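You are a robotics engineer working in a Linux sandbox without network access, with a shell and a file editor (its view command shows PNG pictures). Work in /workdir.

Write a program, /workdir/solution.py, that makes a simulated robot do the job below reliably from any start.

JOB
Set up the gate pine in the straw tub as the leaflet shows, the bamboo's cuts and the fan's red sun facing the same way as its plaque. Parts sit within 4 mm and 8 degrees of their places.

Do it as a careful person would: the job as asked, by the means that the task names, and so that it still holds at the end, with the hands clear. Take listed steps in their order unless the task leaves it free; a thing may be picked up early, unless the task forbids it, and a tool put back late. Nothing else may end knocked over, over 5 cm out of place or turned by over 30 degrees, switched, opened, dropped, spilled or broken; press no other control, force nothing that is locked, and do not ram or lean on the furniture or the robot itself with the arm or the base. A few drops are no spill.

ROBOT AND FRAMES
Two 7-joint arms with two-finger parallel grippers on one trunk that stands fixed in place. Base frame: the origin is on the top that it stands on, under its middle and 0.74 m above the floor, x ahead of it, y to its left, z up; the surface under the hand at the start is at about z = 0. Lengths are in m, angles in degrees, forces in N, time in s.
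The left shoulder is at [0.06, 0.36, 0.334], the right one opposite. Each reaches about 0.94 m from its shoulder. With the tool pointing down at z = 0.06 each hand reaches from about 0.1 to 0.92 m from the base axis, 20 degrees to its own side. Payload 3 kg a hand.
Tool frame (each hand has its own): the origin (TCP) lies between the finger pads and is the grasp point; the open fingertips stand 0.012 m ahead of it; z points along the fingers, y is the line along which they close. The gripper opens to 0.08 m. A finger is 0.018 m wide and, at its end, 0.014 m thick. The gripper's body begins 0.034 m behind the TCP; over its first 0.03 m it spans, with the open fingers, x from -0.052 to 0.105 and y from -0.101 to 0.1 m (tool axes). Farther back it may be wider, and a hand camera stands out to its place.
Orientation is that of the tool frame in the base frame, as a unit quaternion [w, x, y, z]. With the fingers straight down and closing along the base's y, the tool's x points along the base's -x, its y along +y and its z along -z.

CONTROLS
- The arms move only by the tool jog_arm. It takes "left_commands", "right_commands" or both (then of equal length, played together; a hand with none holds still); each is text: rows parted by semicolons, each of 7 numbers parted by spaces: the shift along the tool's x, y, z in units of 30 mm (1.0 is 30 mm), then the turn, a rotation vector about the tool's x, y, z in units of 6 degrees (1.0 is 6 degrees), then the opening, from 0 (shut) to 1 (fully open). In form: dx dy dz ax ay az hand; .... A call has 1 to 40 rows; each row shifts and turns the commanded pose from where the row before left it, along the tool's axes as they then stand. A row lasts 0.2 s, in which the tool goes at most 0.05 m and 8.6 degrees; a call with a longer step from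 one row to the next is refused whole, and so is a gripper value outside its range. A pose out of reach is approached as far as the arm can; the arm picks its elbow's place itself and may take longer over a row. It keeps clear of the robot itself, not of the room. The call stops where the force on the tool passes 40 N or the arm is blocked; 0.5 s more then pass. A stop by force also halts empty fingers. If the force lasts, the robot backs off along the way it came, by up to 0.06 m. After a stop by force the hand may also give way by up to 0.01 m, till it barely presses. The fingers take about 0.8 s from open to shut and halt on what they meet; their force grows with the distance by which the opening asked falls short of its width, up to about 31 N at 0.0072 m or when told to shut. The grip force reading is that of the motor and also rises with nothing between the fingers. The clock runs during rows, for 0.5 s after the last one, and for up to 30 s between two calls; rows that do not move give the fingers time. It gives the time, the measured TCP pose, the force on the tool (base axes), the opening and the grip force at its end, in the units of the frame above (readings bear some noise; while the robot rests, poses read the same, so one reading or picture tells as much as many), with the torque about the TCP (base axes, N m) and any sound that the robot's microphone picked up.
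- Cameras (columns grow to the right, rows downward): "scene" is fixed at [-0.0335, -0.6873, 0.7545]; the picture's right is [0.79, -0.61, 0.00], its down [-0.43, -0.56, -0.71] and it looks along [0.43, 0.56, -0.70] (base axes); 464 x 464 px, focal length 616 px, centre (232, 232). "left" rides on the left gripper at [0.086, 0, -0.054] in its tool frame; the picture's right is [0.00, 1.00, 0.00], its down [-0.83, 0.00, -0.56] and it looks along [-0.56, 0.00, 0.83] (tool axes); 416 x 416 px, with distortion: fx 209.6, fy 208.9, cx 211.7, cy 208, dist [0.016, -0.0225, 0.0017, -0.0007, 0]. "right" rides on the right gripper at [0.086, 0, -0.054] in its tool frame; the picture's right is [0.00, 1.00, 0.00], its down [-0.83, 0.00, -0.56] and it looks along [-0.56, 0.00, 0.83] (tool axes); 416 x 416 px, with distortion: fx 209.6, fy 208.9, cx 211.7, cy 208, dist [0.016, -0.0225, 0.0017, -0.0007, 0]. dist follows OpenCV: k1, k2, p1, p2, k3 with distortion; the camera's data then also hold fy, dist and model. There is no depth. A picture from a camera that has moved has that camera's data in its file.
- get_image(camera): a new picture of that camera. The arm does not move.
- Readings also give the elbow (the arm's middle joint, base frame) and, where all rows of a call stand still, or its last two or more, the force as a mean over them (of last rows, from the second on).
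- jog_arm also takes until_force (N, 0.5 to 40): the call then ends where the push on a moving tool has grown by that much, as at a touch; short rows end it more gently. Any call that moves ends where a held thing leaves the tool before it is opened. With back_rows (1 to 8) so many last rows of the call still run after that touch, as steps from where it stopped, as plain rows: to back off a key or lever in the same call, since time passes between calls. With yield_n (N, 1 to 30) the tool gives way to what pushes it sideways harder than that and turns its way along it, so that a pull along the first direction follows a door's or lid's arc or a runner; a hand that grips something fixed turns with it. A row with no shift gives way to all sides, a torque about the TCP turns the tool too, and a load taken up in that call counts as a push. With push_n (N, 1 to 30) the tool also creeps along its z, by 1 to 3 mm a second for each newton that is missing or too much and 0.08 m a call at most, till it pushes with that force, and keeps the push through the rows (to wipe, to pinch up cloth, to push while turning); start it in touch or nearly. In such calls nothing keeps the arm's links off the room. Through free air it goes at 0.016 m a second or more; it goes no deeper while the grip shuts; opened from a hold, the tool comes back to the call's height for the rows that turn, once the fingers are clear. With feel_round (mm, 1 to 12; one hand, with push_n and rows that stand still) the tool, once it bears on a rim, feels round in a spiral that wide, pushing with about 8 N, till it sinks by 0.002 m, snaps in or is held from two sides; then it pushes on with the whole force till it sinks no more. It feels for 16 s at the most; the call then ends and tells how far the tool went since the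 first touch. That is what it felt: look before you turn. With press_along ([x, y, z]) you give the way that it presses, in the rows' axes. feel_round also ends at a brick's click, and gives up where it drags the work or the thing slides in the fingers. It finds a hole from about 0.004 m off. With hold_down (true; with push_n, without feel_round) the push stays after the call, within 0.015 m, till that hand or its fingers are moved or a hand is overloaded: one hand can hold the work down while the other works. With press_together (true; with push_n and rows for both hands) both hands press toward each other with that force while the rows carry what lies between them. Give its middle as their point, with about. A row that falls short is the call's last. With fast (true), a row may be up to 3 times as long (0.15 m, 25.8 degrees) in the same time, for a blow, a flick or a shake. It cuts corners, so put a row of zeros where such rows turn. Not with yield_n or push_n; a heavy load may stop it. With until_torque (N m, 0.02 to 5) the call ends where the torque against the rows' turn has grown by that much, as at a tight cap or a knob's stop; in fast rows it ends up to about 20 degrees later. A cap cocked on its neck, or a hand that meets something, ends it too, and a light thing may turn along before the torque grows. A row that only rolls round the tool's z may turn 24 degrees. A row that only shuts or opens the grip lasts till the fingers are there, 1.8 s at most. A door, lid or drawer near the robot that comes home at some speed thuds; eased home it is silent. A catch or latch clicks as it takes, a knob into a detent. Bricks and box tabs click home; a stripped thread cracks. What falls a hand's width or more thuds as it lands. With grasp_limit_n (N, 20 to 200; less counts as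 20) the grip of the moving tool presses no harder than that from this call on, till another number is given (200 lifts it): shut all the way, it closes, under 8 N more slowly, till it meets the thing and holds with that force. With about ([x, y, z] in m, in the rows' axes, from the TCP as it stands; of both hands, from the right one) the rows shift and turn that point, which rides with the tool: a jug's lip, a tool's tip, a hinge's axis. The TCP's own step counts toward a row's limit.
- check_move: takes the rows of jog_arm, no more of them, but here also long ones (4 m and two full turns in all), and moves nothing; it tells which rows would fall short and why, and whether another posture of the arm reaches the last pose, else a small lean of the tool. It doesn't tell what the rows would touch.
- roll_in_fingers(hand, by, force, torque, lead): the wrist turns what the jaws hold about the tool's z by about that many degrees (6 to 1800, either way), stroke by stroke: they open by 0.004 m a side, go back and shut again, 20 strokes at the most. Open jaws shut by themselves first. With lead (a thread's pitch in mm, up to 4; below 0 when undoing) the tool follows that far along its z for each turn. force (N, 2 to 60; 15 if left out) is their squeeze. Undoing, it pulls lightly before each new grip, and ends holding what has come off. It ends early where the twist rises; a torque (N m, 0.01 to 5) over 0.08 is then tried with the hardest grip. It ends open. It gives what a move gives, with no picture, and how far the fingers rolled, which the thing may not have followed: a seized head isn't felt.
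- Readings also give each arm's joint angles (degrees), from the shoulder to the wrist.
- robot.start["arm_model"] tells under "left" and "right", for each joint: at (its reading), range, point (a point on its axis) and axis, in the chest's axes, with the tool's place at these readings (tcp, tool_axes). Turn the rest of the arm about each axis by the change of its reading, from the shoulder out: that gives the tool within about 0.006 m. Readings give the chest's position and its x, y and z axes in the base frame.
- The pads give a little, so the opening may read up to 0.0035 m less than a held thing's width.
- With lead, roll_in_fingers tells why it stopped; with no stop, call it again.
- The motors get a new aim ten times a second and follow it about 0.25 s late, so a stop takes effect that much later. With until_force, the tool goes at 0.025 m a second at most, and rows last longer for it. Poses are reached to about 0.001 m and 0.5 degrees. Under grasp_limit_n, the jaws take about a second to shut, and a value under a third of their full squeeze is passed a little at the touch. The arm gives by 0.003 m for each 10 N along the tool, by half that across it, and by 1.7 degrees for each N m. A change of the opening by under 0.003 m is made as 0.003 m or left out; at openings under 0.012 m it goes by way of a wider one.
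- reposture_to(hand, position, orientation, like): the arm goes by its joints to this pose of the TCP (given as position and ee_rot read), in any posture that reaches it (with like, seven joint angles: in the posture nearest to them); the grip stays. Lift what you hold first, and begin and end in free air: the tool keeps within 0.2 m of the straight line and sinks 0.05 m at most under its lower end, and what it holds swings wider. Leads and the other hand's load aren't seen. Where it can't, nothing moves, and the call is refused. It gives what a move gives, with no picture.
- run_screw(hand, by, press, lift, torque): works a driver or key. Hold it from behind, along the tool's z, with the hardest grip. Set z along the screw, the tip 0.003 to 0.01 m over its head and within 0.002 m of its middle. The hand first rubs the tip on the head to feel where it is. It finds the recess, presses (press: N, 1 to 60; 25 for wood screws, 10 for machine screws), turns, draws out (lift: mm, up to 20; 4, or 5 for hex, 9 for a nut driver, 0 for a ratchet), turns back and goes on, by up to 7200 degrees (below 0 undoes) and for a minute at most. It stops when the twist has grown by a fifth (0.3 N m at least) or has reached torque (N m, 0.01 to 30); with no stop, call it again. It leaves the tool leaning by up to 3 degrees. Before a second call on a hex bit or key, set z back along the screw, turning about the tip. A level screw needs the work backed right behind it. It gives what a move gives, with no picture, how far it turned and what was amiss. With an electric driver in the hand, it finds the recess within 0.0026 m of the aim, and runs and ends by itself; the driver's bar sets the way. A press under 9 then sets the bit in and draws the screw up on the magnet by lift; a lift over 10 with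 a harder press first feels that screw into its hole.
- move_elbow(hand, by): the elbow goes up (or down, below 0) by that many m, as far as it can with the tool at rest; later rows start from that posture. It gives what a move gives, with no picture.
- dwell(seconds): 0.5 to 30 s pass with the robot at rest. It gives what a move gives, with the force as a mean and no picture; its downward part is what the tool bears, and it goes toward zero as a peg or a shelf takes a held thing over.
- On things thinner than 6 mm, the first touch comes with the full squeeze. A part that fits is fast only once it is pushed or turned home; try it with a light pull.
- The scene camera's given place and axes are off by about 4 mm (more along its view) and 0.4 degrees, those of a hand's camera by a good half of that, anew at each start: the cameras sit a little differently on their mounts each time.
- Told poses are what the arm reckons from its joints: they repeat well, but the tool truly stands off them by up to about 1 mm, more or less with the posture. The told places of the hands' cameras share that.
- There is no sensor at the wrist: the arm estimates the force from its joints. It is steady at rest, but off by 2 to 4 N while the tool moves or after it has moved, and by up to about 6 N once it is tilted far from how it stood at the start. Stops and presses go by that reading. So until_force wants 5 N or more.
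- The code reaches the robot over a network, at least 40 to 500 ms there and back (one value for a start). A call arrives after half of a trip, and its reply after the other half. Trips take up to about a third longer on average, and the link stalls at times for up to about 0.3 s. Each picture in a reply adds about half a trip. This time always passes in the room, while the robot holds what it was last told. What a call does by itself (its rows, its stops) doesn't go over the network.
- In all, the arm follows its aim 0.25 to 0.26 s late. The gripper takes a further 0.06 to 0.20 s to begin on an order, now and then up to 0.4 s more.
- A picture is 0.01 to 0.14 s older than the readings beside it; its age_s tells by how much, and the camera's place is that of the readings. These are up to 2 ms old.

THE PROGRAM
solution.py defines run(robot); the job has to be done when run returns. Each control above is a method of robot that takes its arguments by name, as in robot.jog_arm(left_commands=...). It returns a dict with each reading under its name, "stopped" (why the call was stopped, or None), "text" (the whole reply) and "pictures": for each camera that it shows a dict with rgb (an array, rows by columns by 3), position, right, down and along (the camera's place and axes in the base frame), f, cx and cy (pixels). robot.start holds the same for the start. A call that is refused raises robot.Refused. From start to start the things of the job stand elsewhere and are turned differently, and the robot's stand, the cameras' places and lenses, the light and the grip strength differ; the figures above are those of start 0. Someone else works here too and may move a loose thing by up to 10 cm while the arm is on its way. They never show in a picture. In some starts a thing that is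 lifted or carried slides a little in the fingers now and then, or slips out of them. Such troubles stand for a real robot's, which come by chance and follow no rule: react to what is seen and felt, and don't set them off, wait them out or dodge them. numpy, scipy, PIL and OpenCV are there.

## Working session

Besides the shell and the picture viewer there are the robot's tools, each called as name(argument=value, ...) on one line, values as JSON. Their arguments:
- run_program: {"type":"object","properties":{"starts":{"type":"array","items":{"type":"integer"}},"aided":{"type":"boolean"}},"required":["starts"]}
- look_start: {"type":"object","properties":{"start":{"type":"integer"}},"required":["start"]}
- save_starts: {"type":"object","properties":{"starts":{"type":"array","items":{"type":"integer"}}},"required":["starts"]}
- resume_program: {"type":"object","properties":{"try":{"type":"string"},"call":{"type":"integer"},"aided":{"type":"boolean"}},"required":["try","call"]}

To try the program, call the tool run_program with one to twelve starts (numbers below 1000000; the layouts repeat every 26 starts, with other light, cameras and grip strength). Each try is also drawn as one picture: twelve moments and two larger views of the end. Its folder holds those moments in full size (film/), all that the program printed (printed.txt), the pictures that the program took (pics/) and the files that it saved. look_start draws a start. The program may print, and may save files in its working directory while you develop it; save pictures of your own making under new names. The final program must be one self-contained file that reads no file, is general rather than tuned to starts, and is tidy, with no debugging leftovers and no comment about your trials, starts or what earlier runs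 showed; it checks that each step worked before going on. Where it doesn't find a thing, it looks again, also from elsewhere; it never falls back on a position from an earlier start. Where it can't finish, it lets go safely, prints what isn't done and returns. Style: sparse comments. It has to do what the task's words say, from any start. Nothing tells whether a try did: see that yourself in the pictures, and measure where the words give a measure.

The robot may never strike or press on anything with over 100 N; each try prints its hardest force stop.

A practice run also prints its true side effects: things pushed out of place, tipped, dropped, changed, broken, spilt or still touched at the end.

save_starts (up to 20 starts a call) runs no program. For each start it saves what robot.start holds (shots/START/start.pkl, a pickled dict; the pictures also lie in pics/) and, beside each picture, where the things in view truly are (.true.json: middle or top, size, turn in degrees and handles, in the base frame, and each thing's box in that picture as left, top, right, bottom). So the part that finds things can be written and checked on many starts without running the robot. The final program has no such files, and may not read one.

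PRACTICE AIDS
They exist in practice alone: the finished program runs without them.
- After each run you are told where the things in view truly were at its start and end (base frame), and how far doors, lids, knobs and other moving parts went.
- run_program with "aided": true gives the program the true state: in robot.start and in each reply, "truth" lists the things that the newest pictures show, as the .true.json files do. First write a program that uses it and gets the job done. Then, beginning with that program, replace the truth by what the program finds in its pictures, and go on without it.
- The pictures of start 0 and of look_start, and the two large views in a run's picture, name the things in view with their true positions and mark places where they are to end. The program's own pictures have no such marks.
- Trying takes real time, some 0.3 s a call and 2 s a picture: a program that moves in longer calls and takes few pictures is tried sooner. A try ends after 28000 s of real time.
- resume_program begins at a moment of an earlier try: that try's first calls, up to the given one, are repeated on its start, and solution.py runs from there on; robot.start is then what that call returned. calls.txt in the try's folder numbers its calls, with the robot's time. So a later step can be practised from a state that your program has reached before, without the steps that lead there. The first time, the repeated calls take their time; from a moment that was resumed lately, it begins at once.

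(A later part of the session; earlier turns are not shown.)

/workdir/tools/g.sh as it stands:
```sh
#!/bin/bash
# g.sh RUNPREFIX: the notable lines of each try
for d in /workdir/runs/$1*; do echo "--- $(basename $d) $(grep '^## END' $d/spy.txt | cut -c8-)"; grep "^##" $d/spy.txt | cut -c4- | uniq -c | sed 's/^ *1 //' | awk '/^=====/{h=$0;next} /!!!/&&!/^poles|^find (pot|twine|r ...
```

run_program(starts=[412,413,414,415,416,417,418,419,420,421,422,423], aided=true)

```text
start 412: the program ran to its end; ended at 1504 s after 659 calls; force stops 0; side effects: none; picture: runs/036_start412/film.png
truly, at the start (base frame, m): straw tub middle [0.416, 0.009, 0.038], turned 161.0 degrees; tall bamboo pole middle [0.366, 0.276, 0.125], turned -37.0 degrees; medium bamboo pole middle [0.384, 0.224, 0.108], turned -112.0 degrees; short bamboo pole middle [0.349, 0.329, 0.09], turned -52.0 degrees; straw rope ring middle [0.207, 0.123, 0.007], turned -89.0 degrees; pine sprig middle [0.476, -0.325, 0.019], turned 163.0 degrees; pine sprig middle [0.112, -0.129, 0.019], turned 155.0 degrees; berry sprig middle [0.245, -0.071, 0.018], turned -6.0 degrees; ornamental cabbage middle [0.166, -0.063, 0.014], turned 8.0 degrees; gold fan middle [0.368, -0.327, 0.069], turned -108.0 degrees; leaflet middle [0.653, 0.015, 0.133], turned -89.0 degrees; pole stand middle [0.366, 0.276, 0.02], turned -72.0 degrees; clay flower pot middle [0.66, 0.53, 0.07], turned -90.0 degrees; sprig stand middle [0.32, -0.262, 0.021], turned -83.0 degrees
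truly, at the end (base frame, m): straw tub middle [0.416, 0.009, 0.038], turned 161.0 degrees; tall bamboo pole middle [0.409, -0.015, 0.147], turned 161.0 degrees; medium bamboo pole middle [0.434, 0.012, 0.13], turned 161.0 degrees; short bamboo pole middle [0.403, 0.022, 0.112], turned 161.0 degrees; straw rope ring middle [0.416, 0.005, 0.082], turned 15.0 degrees; pine sprig middle [0.469, -0.037, 0.108], turned -141.0 degrees; pine sprig middle [0.343, 0.004, 0.108], turned 111.0 degrees; berry sprig middle [0.482, 0.026, 0.091], turned 48.0 degrees; ornamental cabbage middle [0.438, 0.071, 0.078], turned -67.0 degrees; gold fan middle [0.374, 0.062, 0.093], turned 159.0 degrees
no view of the tall pole
The gate pine is set up.

start 413: the program ran to its end; ended at 1571 s after 719 calls; force stops 0; side effects: none; picture: runs/036_start413/film.png
truly, at the start (base frame, m): straw tub middle [0.391, 0.124, 0.038], turned 88.0 degrees; tall bamboo pole middle [0.339, 0.38, 0.125], turned -46.0 degrees; medium bamboo pole middle [0.347, 0.326, 0.108], turned -121.0 degrees; short bamboo pole middle [0.33, 0.435, 0.09], turned -61.0 degrees; straw rope ring middle [0.193, 0.137, 0.007], turned -131.0 degrees; pine sprig middle [0.398, -0.097, 0.061], turned 100.0 degrees; pine sprig middle [0.127, -0.116, 0.019], turned 170.0 degrees; berry sprig middle [0.476, -0.136, 0.018], turned -85.0 degrees; ornamental cabbage middle [0.492, -0.029, 0.014], turned 112.0 degrees; gold fan middle [0.36, -0.22, 0.069], turned -115.0 degrees; leaflet middle [0.677, 0.055, 0.133], turned -89.0 degrees; sprig stand middle [0.32, -0.15, 0.021], turned -90.0 degrees; clay flower pot middle [0.66, 0.63, 0.07], turned -90.0 degrees; pole stand middle [0.339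, 0.38, 0.02], turned -81.0 degrees
truly, at the end (base frame, m): straw tub middle [0.391, 0.124, 0.038], turned 88.0 degrees; tall bamboo pole middle [0.366, 0.126, 0.147], turned 88.0 degrees; medium bamboo pole middle [0.398, 0.107, 0.13], turned 88.0 degrees; short bamboo pole middle [0.399, 0.14, 0.112], turned 89.0 degrees; straw rope ring middle [0.389, 0.125, 0.082], turned 81.0 degrees; pine sprig middle [0.362, 0.06, 0.108], turned -87.0 degrees; pine sprig middle [0.368, 0.193, 0.108], turned -16.0 degrees; berry sprig middle [0.426, 0.065, 0.091], turned -140.0 degrees; ornamental cabbage middle [0.458, 0.121, 0.078], turned -91.0 degrees; gold fan middle [0.431, 0.18, 0.093], turned 87.0 degrees
The gate pine is set up.

start 414: the program ran to its end; ended at 1765 s after 766 calls; force stops 0; side effects: none; picture: runs/036_start414/film.png
truly, at the start (base frame, m): straw tub middle [0.301, -0.038, 0.038], turned 77.0 degrees; tall bamboo pole middle [0.28, 0.182, 0.125], turned -50.0 degrees; medium bamboo pole middle [0.285, 0.127, 0.108], turned -125.0 degrees; short bamboo pole middle [0.276, 0.236, 0.09], turned -65.0 degrees; straw rope ring middle [0.111, 0.172, 0.007], turned -64.0 degrees; pine sprig middle [0.121, 0.048, 0.019], turned 16.0 degrees; pine sprig middle [0.12, -0.128, 0.019], turned 164.0 degrees; berry sprig middle [-0.015, -0.214, 0.018], turned -31.0 degrees; ornamental cabbage middle [0.241, -0.482, 0.014], turned 17.0 degrees; gold fan middle [0.298, -0.353, 0.069], turned -109.0 degrees; leaflet middle [0.562, 0.049, 0.133], turned -92.0 degrees; twine ball middle [0.56, -0.56, 0.035], turned -90.0 degrees; pole stand middle [0.28, 0.182, 0.02], turned -85.0 degrees; sprig stand middle [0.251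, -0.288, 0.021], turned -84.0 degrees
truly, at the end (base frame, m): straw tub middle [0.301, -0.038, 0.038], turned 77.0 degrees; tall bamboo pole middle [0.277, -0.033, 0.147], turned 78.0 degrees; medium bamboo pole middle [0.305, -0.056, 0.13], turned 77.0 degrees; short bamboo pole middle [0.313, -0.023, 0.112], turned 78.0 degrees; straw rope ring middle [0.297, -0.037, 0.082], turned 163.0 degrees; pine sprig middle [0.26, -0.096, 0.108], turned -7.0 degrees; pine sprig middle [0.289, 0.032, 0.108], turned -12.0 degrees; berry sprig middle [0.325, -0.102, 0.091], turned 150.0 degrees; ornamental cabbage middle [0.367, -0.052, 0.078], turned -104.0 degrees; gold fan middle [0.35, 0.01, 0.093], turned 78.0 degrees
The gate pine is set up.

start 415: the program ran to its end; ended at 1748 s after 792 calls; force stops 0; side effects: none; picture: runs/036_start415/film.png
truly, at the start (base frame, m): straw tub middle [0.402, -0.096, 0.038], turned -6.0 degrees; tall bamboo pole middle [0.361, 0.126, 0.125], turned -63.0 degrees; medium bamboo pole middle [0.353, 0.072, 0.108], turned -138.0 degrees; short bamboo pole middle [0.368, 0.181, 0.09], turned -78.0 degrees; straw rope ring middle [0.142, 0.004, 0.007], turned 82.0 degrees; pine sprig middle [0.268, -0.485, 0.019], turned 61.0 degrees; pine sprig middle [0.456, -0.298, 0.019], turned 3.0 degrees; berry sprig middle [0.078, -0.207, 0.018], turned 109.0 degrees; ornamental cabbage middle [0.202, -0.208, 0.014], turned 171.0 degrees; gold fan middle [0.368, -0.443, 0.069], turned -116.0 degrees; sprig stand middle [0.329, -0.372, 0.021], turned -91.0 degrees; leaflet middle [0.633, -0.124, 0.133], turned -86.0 degrees; pole stand middle [0.361, 0.126, 0.02], turned -98.0 degrees; twine ball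 middle [0.66, -0.61, 0.035], turned -90.0 degrees; clay flower pot middle [0.66, 0.43, 0.07], turned -90.0 degrees
truly, at the end (base frame, m): straw tub middle [0.402, -0.096, 0.038], turned -6.0 degrees; tall bamboo pole middle [0.405, -0.071, 0.147], turned -5.0 degrees; medium bamboo pole middle [0.385, -0.102, 0.13], turned -6.0 degrees; short bamboo pole middle [0.417, -0.107, 0.112], turned -5.0 degrees; straw rope ring middle [0.402, -0.094, 0.082], turned 149.0 degrees; pine sprig middle [0.469, -0.078, 0.108], turned 154.0 degrees; pine sprig middle [0.339, -0.062, 0.108], turned 38.0 degrees; berry sprig middle [0.341, -0.127, 0.091], turned -138.0 degrees; ornamental cabbage middle [0.395, -0.163, 0.078], turned 145.0 degrees; gold fan middle [0.455, -0.139, 0.093], turned -6.0 degrees
the ring slipped out of the left hand
The gate pine is set up.

start 416: the program ran to its end; ended at 1989 s after 925 calls; force stops 0; side effects: none; picture: runs/036_start416/film.png
truly, at the start (base frame, m): straw tub middle [0.263, -0.027, 0.038], turned -76.0 degrees; tall bamboo pole middle [0.372, 0.279, 0.125], turned -87.0 degrees; medium bamboo pole middle [0.343, 0.232, 0.108], turned -162.0 degrees; short bamboo pole middle [0.401, 0.326, 0.09], turned -102.0 degrees; straw rope ring middle [0.167, 0.196, 0.007], turned -1.0 degrees; pine sprig middle [0.454, -0.173, 0.019], turned 171.0 degrees; pine sprig middle [0.343, -0.402, 0.019], turned -90.0 degrees; berry sprig middle [0.579, -0.237, 0.018], turned 39.0 degrees; ornamental cabbage middle [0.456, -0.041, 0.014], turned -151.0 degrees; gold fan middle [0.36, -0.32, 0.069], turned -115.0 degrees; leaflet middle [0.646, 0.116, 0.133], turned -84.0 degrees; sprig stand middle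 [0.32, -0.25, 0.021], turned -90.0 degrees; pole stand middle [0.372, 0.279, 0.02], turned -122.0 degrees; clay flower pot middle [0.66, 0.53, 0.07], turned -90.0 degrees; twine ball middle [0.66, -0.51, 0.035], turned -90.0 degrees
truly, at the end (base frame, m): straw tub middle [0.263, -0.027, 0.038], turned -76.0 degrees; tall bamboo pole middle [0.287, -0.021, 0.147], turned -78.0 degrees; medium bamboo pole middle [0.251, -0.013, 0.13], turned -75.0 degrees; short bamboo pole middle [0.259, -0.046, 0.112], turned -79.0 degrees; straw rope ring middle [0.264, -0.025, 0.082], turned -109.0 degrees; pine sprig middle [0.305, -0.085, 0.108], turned -108.0 degrees; pine sprig middle [0.274, 0.043, 0.108], turned -150.0 degrees; berry sprig middle [0.213, 0.02, 0.091], turned 13.0 degrees; ornamental cabbage middle [0.198, -0.043, 0.078], turned -43.0 degrees; gold fan middle [0.241, -0.092, 0.093], turned -77.0 degrees
The gate pine is set up.

start 417: the program ran to its end; ended at 1686 s after 747 calls; force stops 0; side effects: none; picture: runs/036_start417/film.png
truly, at the start (base frame, m): straw tub middle [0.256, 0.101, 0.038], turned -158.0 degrees; tall bamboo pole middle [0.452, 0.353, 0.125], turned -56.0 degrees; medium bamboo pole middle [0.45, 0.298, 0.108], turned -131.0 degrees; short bamboo pole middle [0.453, 0.408, 0.09], turned -71.0 degrees; straw rope ring middle [0.264, 0.388, 0.007], turned 16.0 degrees; pine sprig middle [0.355, -0.328, 0.019], turned -82.0 degrees; pine sprig middle [0.476, 0.02, 0.019], turned 144.0 degrees; berry sprig middle [0.462, -0.178, 0.018], turned -51.0 degrees; ornamental cabbage middle [0.123, -0.139, 0.014], turned 52.0 degrees; gold fan middle [0.36, -0.22, 0.069], turned -115.0 degrees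; leaflet middle [0.675, 0.029, 0.133], turned -89.0 degrees; pole stand middle [0.452, 0.353, 0.02], turned -91.0 degrees; clay flower pot middle [0.66, 0.63, 0.07], turned -90.0 degrees; sprig stand middle [0.32, -0.15, 0.021], turned -90.0 degrees
truly, at the end (base frame, m): straw tub middle [0.256, 0.101, 0.038], turned -158.0 degrees; tall bamboo pole middle [0.265, 0.078, 0.147], turned -157.0 degrees; medium bamboo pole middle [0.269, 0.115, 0.13], turned -158.0 degrees; short bamboo pole middle [0.237, 0.103, 0.112], turned -157.0 degrees; straw rope ring middle [0.257, 0.098, 0.082], turned -94.0 degrees; pine sprig middle [0.205, 0.052, 0.108], turned -113.0 degrees; pine sprig middle [0.327, 0.101, 0.108], turned -89.0 degrees; berry sprig middle [0.294, 0.158, 0.091], turned -52.0 degrees; ornamental cabbage middle [0.23, 0.163, 0.078], turned -37.0 degrees; gold fan middle [0.189, 0.113, 0.093], turned -158.0 degrees
The gate pine is set up.

start 418: the program ran to its end; ended at 1566 s after 733 calls; force stops 0; side effects: none; picture: runs/036_start418/film.png
truly, at the start (base frame, m): straw tub middle [0.25, 0.015, 0.038], turned -171.0 degrees; tall bamboo pole middle [0.443, 0.173, 0.125], turned -69.0 degrees; medium bamboo pole middle [0.43, 0.119, 0.108], turned -144.0 degrees; short bamboo pole middle [0.457, 0.226, 0.09], turned -84.0 degrees; straw rope ring middle [0.117, 0.204, 0.007], turned 85.0 degrees; pine sprig middle [0.042, -0.206, 0.019], turned 130.0 degrees; pine sprig middle [0.359, -0.439, 0.019], turned 92.0 degrees; berry sprig middle [0.509, -0.033, 0.018], turned 57.0 degrees; ornamental cabbage middle [0.077, -0.105, 0.014], turned 35.0 degrees; gold fan middle [0.36, -0.32, 0.069], turned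 -115.0 degrees; leaflet middle [0.687, 0.016, 0.133], turned -90.0 degrees; twine ball middle [0.66, -0.51, 0.035], turned -90.0 degrees; sprig stand middle [0.32, -0.25, 0.021], turned -90.0 degrees; pole stand middle [0.443, 0.173, 0.02], turned -104.0 degrees
truly, at the end (base frame, m): straw tub middle [0.25, 0.015, 0.038], turned -171.0 degrees; tall bamboo pole middle [0.255, -0.01, 0.147], turned -173.0 degrees; medium bamboo pole middle [0.267, 0.025, 0.13], turned -170.0 degrees; short bamboo pole middle [0.233, 0.021, 0.112], turned -172.0 degrees; straw rope ring middle [0.251, 0.012, 0.082], turned -76.0 degrees; pine sprig middle [0.32, -0.001, 0.108], turned -146.0 degrees; pine sprig middle [0.189, -0.022, 0.108], turned 134.0 degrees; berry sprig middle [0.301, 0.06, 0.091], turned 144.0 degrees; ornamental cabbage middle [0.24, 0.08, 0.078], turned -25.0 degrees; gold fan middle [0.189, 0.042, 0.093], turned -172.0 degrees
The gate pine is set up.

start 419: the program ran to its end; ended at 1584 s after 708 calls; force stops 0; side effects: none; picture: runs/036_start419/film.png
truly, at the start (base frame, m): straw tub middle [0.422, 0.147, 0.038], turned 101.0 degrees; tall bamboo pole middle [0.444, 0.407, 0.125], turned -66.0 degrees; medium bamboo pole middle [0.434, 0.353, 0.108], turned -141.0 degrees; short bamboo pole middle [0.455, 0.461, 0.09], turned -81.0 degrees; straw rope ring middle [0.263, 0.323, 0.007], turned -97.0 degrees; pine sprig middle [0.148, -0.074, 0.019], turned 24.0 degrees; pine sprig middle [0.14, 0.165, 0.019], turned 180.0 degrees; berry sprig middle [0.315, -0.295, 0.018], turned 111.0 degrees; ornamental cabbage middle [0.465, -0.165, 0.014], turned -24.0 degrees; gold fan middle [0.36, -0.17, 0.069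], turned -115.0 degrees; pole stand middle [0.444, 0.407, 0.02], turned -101.0 degrees; clay flower pot middle [0.66, 0.68, 0.07], turned -90.0 degrees; leaflet middle [0.646, 0.249, 0.133], turned -91.0 degrees; sprig stand middle [0.32, -0.1, 0.021], turned -90.0 degrees
truly, at the end (base frame, m): straw tub middle [0.422, 0.147, 0.038], turned 101.0 degrees; tall bamboo pole middle [0.397, 0.142, 0.147], turned 100.0 degrees; medium bamboo pole middle [0.433, 0.131, 0.13], turned 101.0 degrees; short bamboo pole middle [0.426, 0.165, 0.112], turned 101.0 degrees; straw rope ring middle [0.42, 0.147, 0.082], turned 63.0 degrees; pine sprig middle [0.383, 0.206, 0.108], turned -23.0 degrees; pine sprig middle [0.408, 0.077, 0.108], turned 172.0 degrees; berry sprig middle [0.469, 0.099, 0.091], turned -123.0 degrees; ornamental cabbage middle [0.487, 0.159, 0.078], turned 83.0 degrees; gold fan middle [0.447, 0.21, 0.093], turned 101.0 degrees
The gate pine is set up.

start 420: the program ran to its end; ended at 1736 s after 773 calls; force stops 0; side effects: none; picture: runs/036_start420/film.png
truly, at the start (base frame, m): straw tub middle [0.356, 0.016, 0.038], turned -102.0 degrees; tall bamboo pole middle [0.394, 0.246, 0.125], turned -67.0 degrees; medium bamboo pole middle [0.383, 0.192, 0.108], turned -142.0 degrees; short bamboo pole middle [0.405, 0.3, 0.09], turned -82.0 degrees; straw rope ring middle [0.13, 0.106, 0.007], turned -10.0 degrees; pine sprig middle [0.153, -0.051, 0.019], turned 17.0 degrees; pine sprig middle [0.461, -0.142, 0.019], turned 122.0 degrees; berry sprig middle [0.195, -0.393, 0.04], turned -53.0 degrees; ornamental cabbage middle [0.486, -0.268, 0.014], turned -117.0 degrees; gold fan middle [0.307, -0.338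, 0.069], turned -113.0 degrees; pole stand middle [0.394, 0.246, 0.02], turned -102.0 degrees; clay flower pot middle [0.66, 0.53, 0.07], turned -90.0 degrees; leaflet middle [0.666, -0.004, 0.133], turned -86.0 degrees; sprig stand middle [0.265, -0.27, 0.021], turned -88.0 degrees; twine ball middle [0.66, -0.51, 0.035], turned -90.0 degrees
truly, at the end (base frame, m): straw tub middle [0.356, 0.016, 0.038], turned -102.0 degrees; tall bamboo pole middle [0.38, 0.01, 0.147], turned -102.0 degrees; medium bamboo pole middle [0.353, 0.035, 0.13], turned -101.0 degrees; short bamboo pole middle [0.346, 0.001, 0.112], turned -103.0 degrees; straw rope ring middle [0.358, 0.015, 0.082], turned 138.0 degrees; pine sprig middle [0.396, 0.075, 0.108], turned -47.0 degrees; pine sprig middle [0.369, -0.054, 0.108], turned -164.0 degrees; berry sprig middle [0.331, 0.079, 0.091], turned 130.0 degrees; ornamental cabbage middle [0.291, 0.03, 0.078], turned 68.0 degrees; gold fan middle [0.308, -0.032, 0.093], turned -101.0 degrees
the left arm did not get through: out of reach
The gate pine is set up.

start 421: the program ran to its end; ended at 1899 s after 754 calls; force stops 0; side effects: none; picture: runs/036_start421/film.png
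truly, at the start (base frame, m): straw tub middle [0.339, 0.07, 0.038], turned -178.0 degrees; tall bamboo pole middle [0.39, 0.288, 0.125], turned -54.0 degrees; medium bamboo pole middle [0.391, 0.233, 0.108], turned -129.0 degrees; short bamboo pole middle [0.39, 0.343, 0.09], turned -69.0 degrees; straw rope ring middle [0.102, 0.172, 0.007], turned -175.0 degrees; pine sprig middle [0.073, -0.15, 0.019], turned -1.0 degrees; pine sprig middle [0.392, -0.276, 0.019], turned 19.0 degrees; berry sprig middle [0.391, -0.118, 0.018], turned 41.0 degrees; ornamental cabbage middle [0.158, -0.09, 0.014], turned -23.0 degrees; gold fan middle [0.31, -0.27, 0.069], turned -115.0 degrees; leaflet middle [0.573, -0.001, 0.133], turned -89.0 degrees; pole stand middle [0.39, 0.288, 0.02], turned -89.0 degrees; sprig stand middle [0.27, -0.2, 0.021], turned -90.0 degrees; twine ball middle [0.61, -0.46, 0.035], turned -90.0 degrees
truly, at the end (base frame, m): straw tub middle [0.339, 0.07, 0.038], turned -178.0 degrees; tall bamboo pole middle [0.341, 0.044, 0.147], turned 180.0 degrees; medium bamboo pole middle [0.356, 0.079, 0.13], turned -179.0 degrees; short bamboo pole middle [0.323, 0.078, 0.112], turned -178.0 degrees; straw rope ring middle [0.339, 0.066, 0.082], turned -173.0 degrees; pine sprig middle [0.274, 0.04, 0.108], turned 153.0 degrees; pine sprig middle [0.407, 0.046, 0.108], turned -118.0 degrees; berry sprig middle [0.395, 0.109, 0.091], turned -38.0 degrees; ornamental cabbage middle [0.336, 0.136, 0.078], turned -21.0 degrees; gold fan middle [0.281, 0.104, 0.093], turned -178.0 degrees
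the fan slipped out of the left hand
The gate pine is set up.

start 422: the program ran to its end; ended at 1686 s after 704 calls; force stops 0; side effects: none; picture: runs/036_start422/film.png
truly, at the start (base frame, m): straw tub middle [0.382, 0.012, 0.038], turned -91.0 degrees; tall bamboo pole middle [0.366, 0.278, 0.125], turned -77.0 degrees; medium bamboo pole middle [0.346, 0.227, 0.108], turned -152.0 degrees; short bamboo pole middle [0.387, 0.329, 0.09], turned -92.0 degrees; straw rope ring middle [0.135, 0.156, 0.007], turned 25.0 degrees; pine sprig middle [0.2, 0.08, 0.019], turned 22.0 degrees; pine sprig middle [0.444, -0.312, 0.019], turned 162.0 degrees; berry sprig middle [0.447, -0.151, 0.018], turned -176.0 degrees; ornamental cabbage middle [0.149, -0.151, 0.014], turned -156.0 degrees; gold fan middle [0.341, -0.29, 0.069], turned -122.0 degrees; leaflet middle [0.636, -0.033, 0.133], turned -80.0 degrees; pole stand middle [0.366, 0.278, 0.02], turned -112.0 degrees; sprig stand middle [0.31, -0.216, 0.021], turned -97.0 degrees; clay flower pot middle [0.66, 0.53, 0.07], turned -90.0 degrees; twine ball middle [0.66, -0.51, 0.035], turned -90.0 degrees
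truly, at the end (base frame, m): straw tub middle [0.382, 0.012, 0.038], turned -91.0 degrees; tall bamboo pole middle [0.407, 0.013, 0.147], turned -90.0 degrees; medium bamboo pole middle [0.374, 0.029, 0.13], turned -89.0 degrees; short bamboo pole middle [0.375, -0.005, 0.112], turned -91.0 degrees; straw rope ring middle [0.384, 0.013, 0.082], turned -84.0 degrees; pine sprig middle [0.408, -0.054, 0.108], turned -168.0 degrees; pine sprig middle [0.41, 0.078, 0.108], turned -56.0 degrees; berry sprig middle [0.346, 0.07, 0.091], turned -61.0 degrees; ornamental cabbage middle [0.315, 0.013, 0.078], turned 38.0 degrees; gold fan middle [0.345, -0.044, 0.093], turned -91.0 degrees
The gate pine is set up.

start 423: the program ran to its end; ended at 1981 s after 854 calls; force stops 1, the hardest at 40 N; side effects: none; picture: runs/036_start423/film.png
truly, at the start (base frame, m): straw tub middle [0.347, 0.09, 0.038], turned -90.0 degrees; tall bamboo pole middle [0.432, 0.366, 0.125], turned -81.0 degrees; medium bamboo pole middle [0.408, 0.316, 0.108], turned -156.0 degrees; short bamboo pole middle [0.456, 0.415, 0.09], turned -96.0 degrees; straw rope ring middle [0.216, 0.345, 0.007], turned -62.0 degrees; pine sprig middle [0.465, 0.084, 0.019], turned 17.0 degrees; pine sprig middle [0.11, -0.178, 0.019], turned -45.0 degrees; berry sprig middle [0.228, 0.186, 0.018], turned 0.0 degrees; ornamental cabbage middle [0.521, -0.274, 0.014], turned -15.0 degrees; gold fan middle [0.36, -0.22, 0.069], turned -115.0 degrees; pole stand middle [0.432, 0.366, 0.02], turned -116.0 degrees; leaflet middle [0.658, 0.097, 0.133], turned -91.0 degrees; sprig stand middle [0.32, -0.15, 0.021], turned -90.0 degrees; clay flower pot middle [0.66, 0.63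, 0.07], turned -90.0 degrees
truly, at the end (base frame, m): straw tub middle [0.347, 0.09, 0.038], turned -90.0 degrees; tall bamboo pole middle [0.372, 0.089, 0.147], turned -90.0 degrees; medium bamboo pole middle [0.34, 0.107, 0.13], turned -90.0 degrees; short bamboo pole middle [0.338, 0.074, 0.112], turned -84.0 degrees; straw rope ring middle [0.351, 0.089, 0.082], turned -155.0 degrees; pine sprig middle [0.375, 0.024, 0.108], turned 132.0 degrees; pine sprig middle [0.372, 0.154, 0.108], turned -49.0 degrees; berry sprig middle [0.31, 0.147, 0.091], turned -88.0 degrees; ornamental cabbage middle [0.28, 0.09, 0.078], turned 91.0 degrees; gold fan middle [0.309, 0.032, 0.093], turned -89.0 degrees
The gate pine is set up.
```

```bash
cd /workdir; tools/g.sh 036 130
```

```text
--- 036_start412 real 2921 cpu 501 pics 151
find cabbage q0.66 e[1.5, 0.4, 4.2] t-4.3 y0.0 !!!
===== tall pole tall pole t=155
PRINT no view of the tall pole
===== pine left pine t=756
fit pine [81, 82] ok q [0.51, 0.58] sd [0.65, 0.92, 0.6] 0.0 e[-0.9, 0.8, 5.2] t0.6 y0.0 !!! tub e[-0.7, 0.8, -0.5] t0.0 y0.0
===== pine right pine t=875
fit pine [93, 94] ok q [0.49, 0.38] sd [0.62, 0.99, 0.78] 0.0 e[-1.1, 0.1, 8.3] t0.3 y0.0 !!! tub e[-1.0, -0.3, -0.5] t0.0 y0.2
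===== pine right pine t=1419
fit pine [143, 144] ok q [0.49, 0.44] sd [0.87, 0.89, 0.91] 0.0 e[-0.7, 1.2, 8.0] t-0.5 y0.0 !!! tub e[-1.1, 1.1, -0.5] t0.0 y-0.0
===== fan fan t=1476
PRINT The gate pine is set up.
--- 036_start413 real 2604 cpu 414 pics 162
find leaflet q0.92 e[5.0, -0.4, -0.5] t0.0 y0.5 !!!
===== short pole short pole t=256
NEWS cabbage e[-2.9, -4.9, 1.8] t-1.1 y0.0 !!!
gauge 20.1
===== medium pole medium pole t=434
NEWS cabbage e[-3.5, -4.6, 1.9] t-1.2 y0.0 !!!
===== ring ring t=554
NEWS cabbage e[-2.8, -4.8, 1.7] t-1.2 y0.0 !!!
===== pine left pine t=780
fit pine [89, 90] ok q [0.51, 0.49] sd [0.64, 0.94, 0.61] 0.0 e[1.5, -0.8, 6.6] t1.2 y0.0 !!! tub e[1.5, -0.2, -0.5] t0.0 y-0.3
===== pine right pine t=910
NOJOG
fit pine [105, 106] ok q [0.45, 0.5] sd [0.74, 0.83, 0.99] 0.0 e[-0.2, 0.9, 7.3] t1.5 y0.0 !!! tub e[0.0, 0.4, -0.5] t0.0 y-0.3
===== fan fan t=1548
PRINT The gate pine is set up.
--- 036_start414 real 3053 cpu 500 pics 170
===== pine left pine t=819
fit pine [80, 81, 79] ok q [0.45, 0.47, 0.54] sd [0.4, 0.52, 0.9] 0.0 e[-2.3, 4.7, 12.1] t-0.6 y0.0 !!! tub e[-0.4, -1.2, -0.5] t0
gauge 13.4
fit pine [84, 85, 83] ok q [0.51, 0.5, 0.61] sd [0.44, 0.59, 0.58] 0.0 e[-0.9, 4.7, 8.5] t-0.3 y0.0 !!! tub e[0.5, 0.1, -0.5] t0.0
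slippage 0.0 e[-0.9, 4.7, 8.5] t-0.3 y0.0 !!!
fit pine [95, 96] ok q [0.45, 0.5] sd [0.69, 0.96, 0.81] 0.0 e[1.4, 0.7, 6.4] t0.5 y0.0 !!! tub e[1.3, 0.5, -0.5] t0.0 y0.2
===== pine right pine t=1032
fit pine [107, 108] ok q [0.46, 0.4] sd [0.66, 0.98, 0.54] 0.0 e[-1.3, 0.3, 7.1] t0.7 y0.0 !!! tub e[-1.3, 0.3, -0.5] t0.0 y0.3
===== fan fan t=1741
PRINT The gate pine is set up.
--- 036_start415 real 2965 cpu 455 pics 170
find fan q0.45 e[-0.9, -1.5, 3.3] t5.2 y-178.5 !!!
===== ring ring t=525
PRINT the ring slipped out of the left hand
NEWS pine e[4.4, -8.0, -0.2] t-0.9 y0.0 !!!
===== pine left pine t=838
fit pine [93, 94] ok q [0.36, 0.37] sd [0.68, 0.82, 0.83] 0.0 e[0.3, -2.2, 8.0] t1.0 y0.0 !!! tub e[0.3, -2.6, -0.5] t0.0 y-0.1
===== cabbage cabbage t=1269
fit cabbage [135, 136, 137] NO q [0.67, 0.67, 0.66] sd [3.1, 2.63, 0.37] 0.0 e[3.1, -4.7, 1.4] t7.5 y0.0 !!! tub e[-0.6, -1.7, -0.
===== pine left pine t=1642
fit pine [160, 161] ok q [0.37, 0.38] sd [0.78, 1.09, 1.09] 0.0 e[-0.1, -2.1, 8.3] t1.4 y0.0 !!! tub 
===== fan fan t=1722
PRINT The gate pine is set up.
--- 036_start416 real 3169 cpu 518 pics 208
find cabbage q0.68 e[0.9, 3.3, 4.0] t-4.0 y0.0 !!!
===== tall pole tall pole t=159
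gauge 15.7
NOJOG
===== medium pole medium pole t=580
NOJOG
===== pine right pine t=1038
fit pine [118, 119] ok q [0.45, 0.39] sd [0.66, 0.87, 0.69] 0.0 e[0.8, 1.4, 7.7] t0.8 y0.0 !!! tub e[0.6, 0.7, -0.5] t0.0 y-0.0
===== pine left pine t=1150
NEWS cabbage e[-6.6, 2.7, 4.0] t-4.0 y0.0 !!!
===== cabbage cabbage t=1420
NEWS cabbage e[3.0, 4.6, 3.7] t-2.6 y0.0 !!!
===== pine left pine t=1866
fit pine [198, 199] ok q [0.45, 0.41] sd [0.69, 0.98, 0.97] 0.0 e[-3.0, 2.1, 4.5] t1.2 y0.0 !!! tub e[-1.9, 1.5, -0.5] t0.0 y0.1
===== cabbage cabbage t=1899
fit cabbage [202, 203, 204] NO q [0.7, 0.63, 0.64] sd [2.33, 3.46, 0.47] 0.0 e[-3.2, -1.4, -0.0] t4.8 y0.0 !!! tub e[-0.2, 1.8, -0
===== fan fan t=1945
PRINT The gate pine is set up.
--- 036_start417 real 3038 cpu 499 pics 165
find pole stand q0.58 e[3.3, 4.1, -0.0] t0.0 y-0.7 !!!
===== tall pole tall pole t=166
SNUG short pole 8.0
===== pine right pine t=888
fit pine [104, 105] ok q [0.47, 0.47] sd [0.66, 0.92, 0.68] 0.0 e[1.7, 1.1, 8.4] t0.7 y0.0 !!! tub e[1.6, 0.9, -0.5] t0.0 y0.0
===== pine right pine t=1619
fit pine [157, 158] ok q [0.48, 0.5] sd [0.71, 0.93, 0.93] 0.0 e[1.3, 2.0, 5.9] t2.7 y0.0 !!! tub e[1.4, 1.0, -0.5] t0.0 y0.1
===== fan fan t=1660
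PRINT The gate pine is set up.
--- 036_start418 real 2792 cpu 464 pics 155
find fan q0.43 e[0.3, -0.7, 0.0] t0.3 y-179.5 !!!
===== medium pole medium pole t=521
NEWS pine e[2.5, -5.5, -0.1] t-0.1 y0.0 !!!
===== pine right pine t=789
fit pine [85, 86] ok q [0.4, 0.54] sd [0.65, 0.96, 0.71] 0.0 e[0.6, 2.5, 5.7] t2.2 y0.0 !!! tub e[1.0, 1.0, -0.5] t0.0 y-0.3
===== cabbage cabbage t=1137
fit cabbage [121, 122] ok q [0.69, 0.68] sd [1.72, 1.62, 0.36] 0.0 e[0.6, 0.8, 0.7] t4.1 y0.0 !!! tub e[0.7, -1.0, -0.5] t0.0 y-0.
===== pine right pine t=1462
fit pine [145, 146] ok q [0.4, 0.48] sd [0.74, 0.89, 1.03] 0.0 e[0.6, 1.8, 9.5] t0.4 y0.0 !!! tub e[0.8, 1.5, -0.5] t0.0 y-0.1
===== pine left pine t=1487
fit pine [147, 148] ok q [0.51, 0.54] sd [0.71, 0.77, 0.58] 0.0 e[1.1, -0.3, 7.5] t2.0 y0.0 !!! tub e[0.7, -2.6, -0.5] t0.0 y1.2
===== fan fan t=1537
PRINT The gate pine is set up.
--- 036_start419 real 2651 cpu 405 pics 159
===== pine right pine t=777
fit pine [83, 84] ok q [0.5, 0.59] sd [0.75, 0.88, 0.55] 0.0 e[-0.9, -0.5, 5.0] t2.5 y0.0 !!! tub e[-0.4, -0.7, -0.5] t0.0 y0.1
===== pine left pine t=919
fit pine [95, 96] ok q [0.49, 0.55] sd [0.7, 0.81, 0.64] 0.0 e[0.8, 2.2, 5.9] t0.8 y0.0 !!! tub e[0.5, 1.9, -0.5] t0.0 y0.1
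===== pine left pine t=1504
fit pine [151, 152] ok q [0.44, 0.4] sd [0.7, 0.77, 0.79] 0.0 e[0.4, 2.6, 10.8] t1.6 y0.0 !!! tub e[0.4, 1.7, -0.5] t0.0 y0.0
===== fan fan t=1560
PRINT The gate pine is set up.
--- 036_start420 real 3637 cpu 1032 pics 168
===== tall pole tall pole t=159
NEWS pine e[-1.5, -5.9, -0.5] t-1.4 y0.0 !!!
===== pine right pine t=786
fit pine [91, 92] ok q [0.49, 0.39] sd [0.75, 1.0, 0.77] 0.0 e[-0.9, 0.1, 6.4] t0.4 y0.0 !!! tub e[-0.5, -0.4, -0.5] t0.0 y-0.2
===== berry berry t=1267
SHOVE ('sprig stand', 'right', np.float64(2.9), array([ 0.299, -0.387,  0.046]), array([-0.006,  0.034,  0.   ]))
MOVED sprig stand [0.265, -0.269, 0.021] -88.0 -> [0.263, -0.26, 0.021] -87.0 0
SNUG berry 9.6
PRINT the left arm did not get through: out of reach
SNUG berry 14.5
SHOVE None
===== pine left pine t=1657
fit pine [160, 161] ok q [0.47, 0.41] sd [0.8, 0.78, 0.77] 0.0 e[-1.4, -3.0, 6.9] t0.8 y0.0 !!! tub e[-1.4, -3.6, -0.5] t0.0 y-0.1
===== fan fan t=1708
PRINT The gate pine is set up.
--- 036_start421 real 3059 cpu 495 pics 177
===== tall pole tall pole t=174
gauge 16.7
NOJOG
===== short pole short pole t=406
NOJOG
===== pine right pine t=1085
fit pine [109, 110] ok q [0.43, 0.38] sd [0.78, 1.02, 0.97] 0.0 e[0.5, -0.5, 7.2] t1.2 y0.0 !!! tub 
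===== fan fan t=1216
PRINT the fan slipped out of the left hand
find fan q0.38 e[-0.8, 1.4, 7.5] t2.6 y1.4 !!!
===== pine right pine t=1799
fit pine [169, 170] ok q [0.43, 0.41] sd [0.82, 0.8, 1.06] 0.0 e[-2.2, -0.4, 8.0] t0.8 y0.0 !!! tub e[-2.4, -0.2, -0.5] t0.0 y0.2
===== fan fan t=1860
PRINT The gate pine is set up.
--- 036_start422 real 2714 cpu 444 pics 158
find fan q0.38 e[1.2, -0.5, 1.1] t2.5 y-179.4 !!!
===== ring ring t=521
MOVED pine sprig [0.2, 0.08, 0.019] 22.0 -> [0.22, 0.086, 0.019] 15.0 90
===== pine left pine t=730
fit pine [79, 80] ok q [0.51, 0.41] sd [0.78, 0.73, 0.67] 0.0 e[0.2, -0.8, 5.7] t2.3 y0.0 !!! tub e[0.6, -0.4, -0.5] t0.0 y0.5
===== pine right pine t=848
fit pine [91, 92] ok q [0.49, 0.58] sd [0.84, 0.71, 0.6] 0.0 e[0.1, 0.1, 6.2] t2.6 y0.0 !!! tub e[0.3, -0.8, -0.5] t0.0 y0.2
===== pine left pine t=1559
fit pine [147, 148] NO q [0.36, 0.34] sd [0.85, 0.74, 0.88] 0.0 e[0.2, -0.4, 9.2] t1.5 y0.0 !!! tub e[0.7, -0.6, -0.5] t0.0 y0.4
fit pine [147, 148, 149] ok q [0.38, 0.4, 0.51] sd [0.6, 0.65, 0.74] 0.0 e[0.2, 0.1, 8.2] t1.6 y0.0 !!! tub e[0.9, -0.1, -0.5] t0.
===== pine right pine t=1584
fit pine [150, 151] ok q [0.49, 0.62] sd [0.88, 0.74, 0.65] 0.0 e[-0.1, -0.3, 6.4] t2.0 y0.0 !!! tub e[0.4, -1.2, -0.5] t0.0 y0.2
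===== fan fan t=1648
PRINT The gate pine is set up.
--- 036_start423 real 3594 cpu 779 pics 186
===== short pole short pole t=264
NEWS berry e[-4.7, -7.4, -0.7] t1.5 y0.0 !!!
gauge 13.6
===== medium pole medium pole t=448
FEEL : the force on the tool passed its limit at 40 N (the readings
===== pine right pine t=899
SHOVE ('pine', 'right', np.float64(1.1), array([ 0.491, -0.017,  0.029]), array([-0.012,  0.069,  0.   ]))
SHOVE ('pine', 'left', np.float64(2.2), array([0.462, 0.019, 0.03 ]), array([0.018, 0.03 , 0.   ]))
fit pine [110, 111] ok q [0.47, 0.49] sd [0.81, 0.75, 1.01] 0.0 e[-1.1, -0.5, 8.2] t-0.0 y0.0 !!! tub e[-0.7, -0.9, -0.5] t0.0 y-0
===== pine left pine t=1233
NEWS berry e[-4.7, -2.5, -0.7] t1.5 y0.0 !!!
fit pine [122, 123] NO q [0.44, 0.31] sd [0.7, 0.9, 0.92] 0.0 e[-0.7, -1.6, 8.5] t-0.3 y0.0 !!! tub e[-0.5, -1.6, -0.5] t0.0 y0.1
fit pine [122, 123, 124] ok q [0.57, 0.3, 0.49] sd [0.53, 0.71, 0.58] 0.0 e[-0.8, -1.3, 6.4] t-0.4 y0.0 !!! tub e[-0.5, -1.6, -0.5
===== fan fan t=1363
NEWS berry e[2.7, -5.4, -0.7] t1.5 y0.0 !!!
===== pine right pine t=1878
fit pine [176, 177] ok q [0.44, 0.38] sd [0.79, 0.68, 0.97] 0.0 e[-1.2, -0.4, 10.6] t1.4 y0.0 !!! tub e[-0.4, -1.0, -0.5] t0.0 y0.
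===== pine left pine t=1894
fit pine [178, 179] ok q [0.41, 0.37] sd [0.69, 0.9, 1.07] 0.0 e[-0.6, -1.5, 9.2] t-0.7 y0.0 !!! tub e[-0.5, -1.8, -0.5] t0.0 y0.1
===== fan fan t=1950
PRINT The gate pine is set up.
```

```bash
cd /workdir; grep -n "force on the tool passed\|40 N\|passes\|blocked" runs/036_start423/spy.txt | cut -c1-330; grep -n "short pole" runs/036_start423/spy.txt | cut -c1-200
```

```text
276:211 jog_arm {'left_commands': '2 rows', 'push_n': 6, 'feel_round': 4, 'press_along': [-0.6178482562186467, 0.013713426196324402, 0.7861777624872986]} t=532.9 p=[0.3438, 0.1063, 0.1807] q=[15, -12, 23, 155, -149, 3, -22] w=0.0266 F=[-1.5, -0.5, 1.5]  stopped in row 2 (left hand): the force on the tool passed its limit at 40 N
277:## FEEL : the force on the tool passed its limit at 40 N (the readings
39:## find short pole q0.67 e[0.5, -1.4, 2.3] t0.9 y0.2
126:## plan_pick short pole short pole left price 6.1 at [3.0, -2.0, 93.0] lean 77 w28 cpu 2
127:## plan_pick short pole short pole left price 4.4 at [-1.0, 3.0, 72.0] lean 64 w28 cpu 2
129:## ===== short pole short pole t=264
138:## fit short pole [26, 27] ok q [0.71, 0.55] sd [0.82, 0.63, 0.47] 0.7 e[0.0, -2.4, 1.4] t0.6 y-0.9 tub 
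139:## plan_pick short pole short pole left price 4.4 at [-1.0, 3.0, 72.0] lean 64 w28 cpu 2
163:## fit short pole [31, 32, 30] ok q [0.71, 0.68, 0.81] sd [0.39, 0.41, 0.33] 0.6 e[-0.3, -1.1, 0.6] t-0.1 y0.7 tub e[1.1, -1.7, -0.5] t0.0 y-0.4
180:## fit short pole [35, 36, 34] ok q [0.67, 0.74, 0.73] sd [0.37, 0.43, 0.32] 0.4 e[0.5, -1.6, 0.6] t-0.4 y0.9 tub 
210:## fit short pole [41, 42, 40] ok q [0.78, 0.71, 0.45] sd [0.43, 0.41, 0.26] 1.1 e[-0.7, -1.8, 1.0] t0.5 y-0.6 tub e[-0.6, -1.6, -0.5] t0.0 y0.2
232:## fit short pole [44, 45] ok q [0.7, 0.48] sd [0.56, 0.53, 0.18] 0.5 e[1.7, -0.4, 1.5] t0.5 y0.0 tub e[1.1, -1.0, -0.5] t0.0 y0.0
233:## misfit short pole 0.20 [-2.1  0.1  1. ] 1.0
973:## ===== short pole short pole t=1829
987:## fit short pole [171, 172] ok q [0.65, 0.73] sd [0.73, 0.89, 0.44] 0.5 e[0.6, -1.0, 2.0] t0.6 y-0.3 tub 
988:## misfit short pole 0.72 [-1.1 -0.6  1.5] 5.8
```

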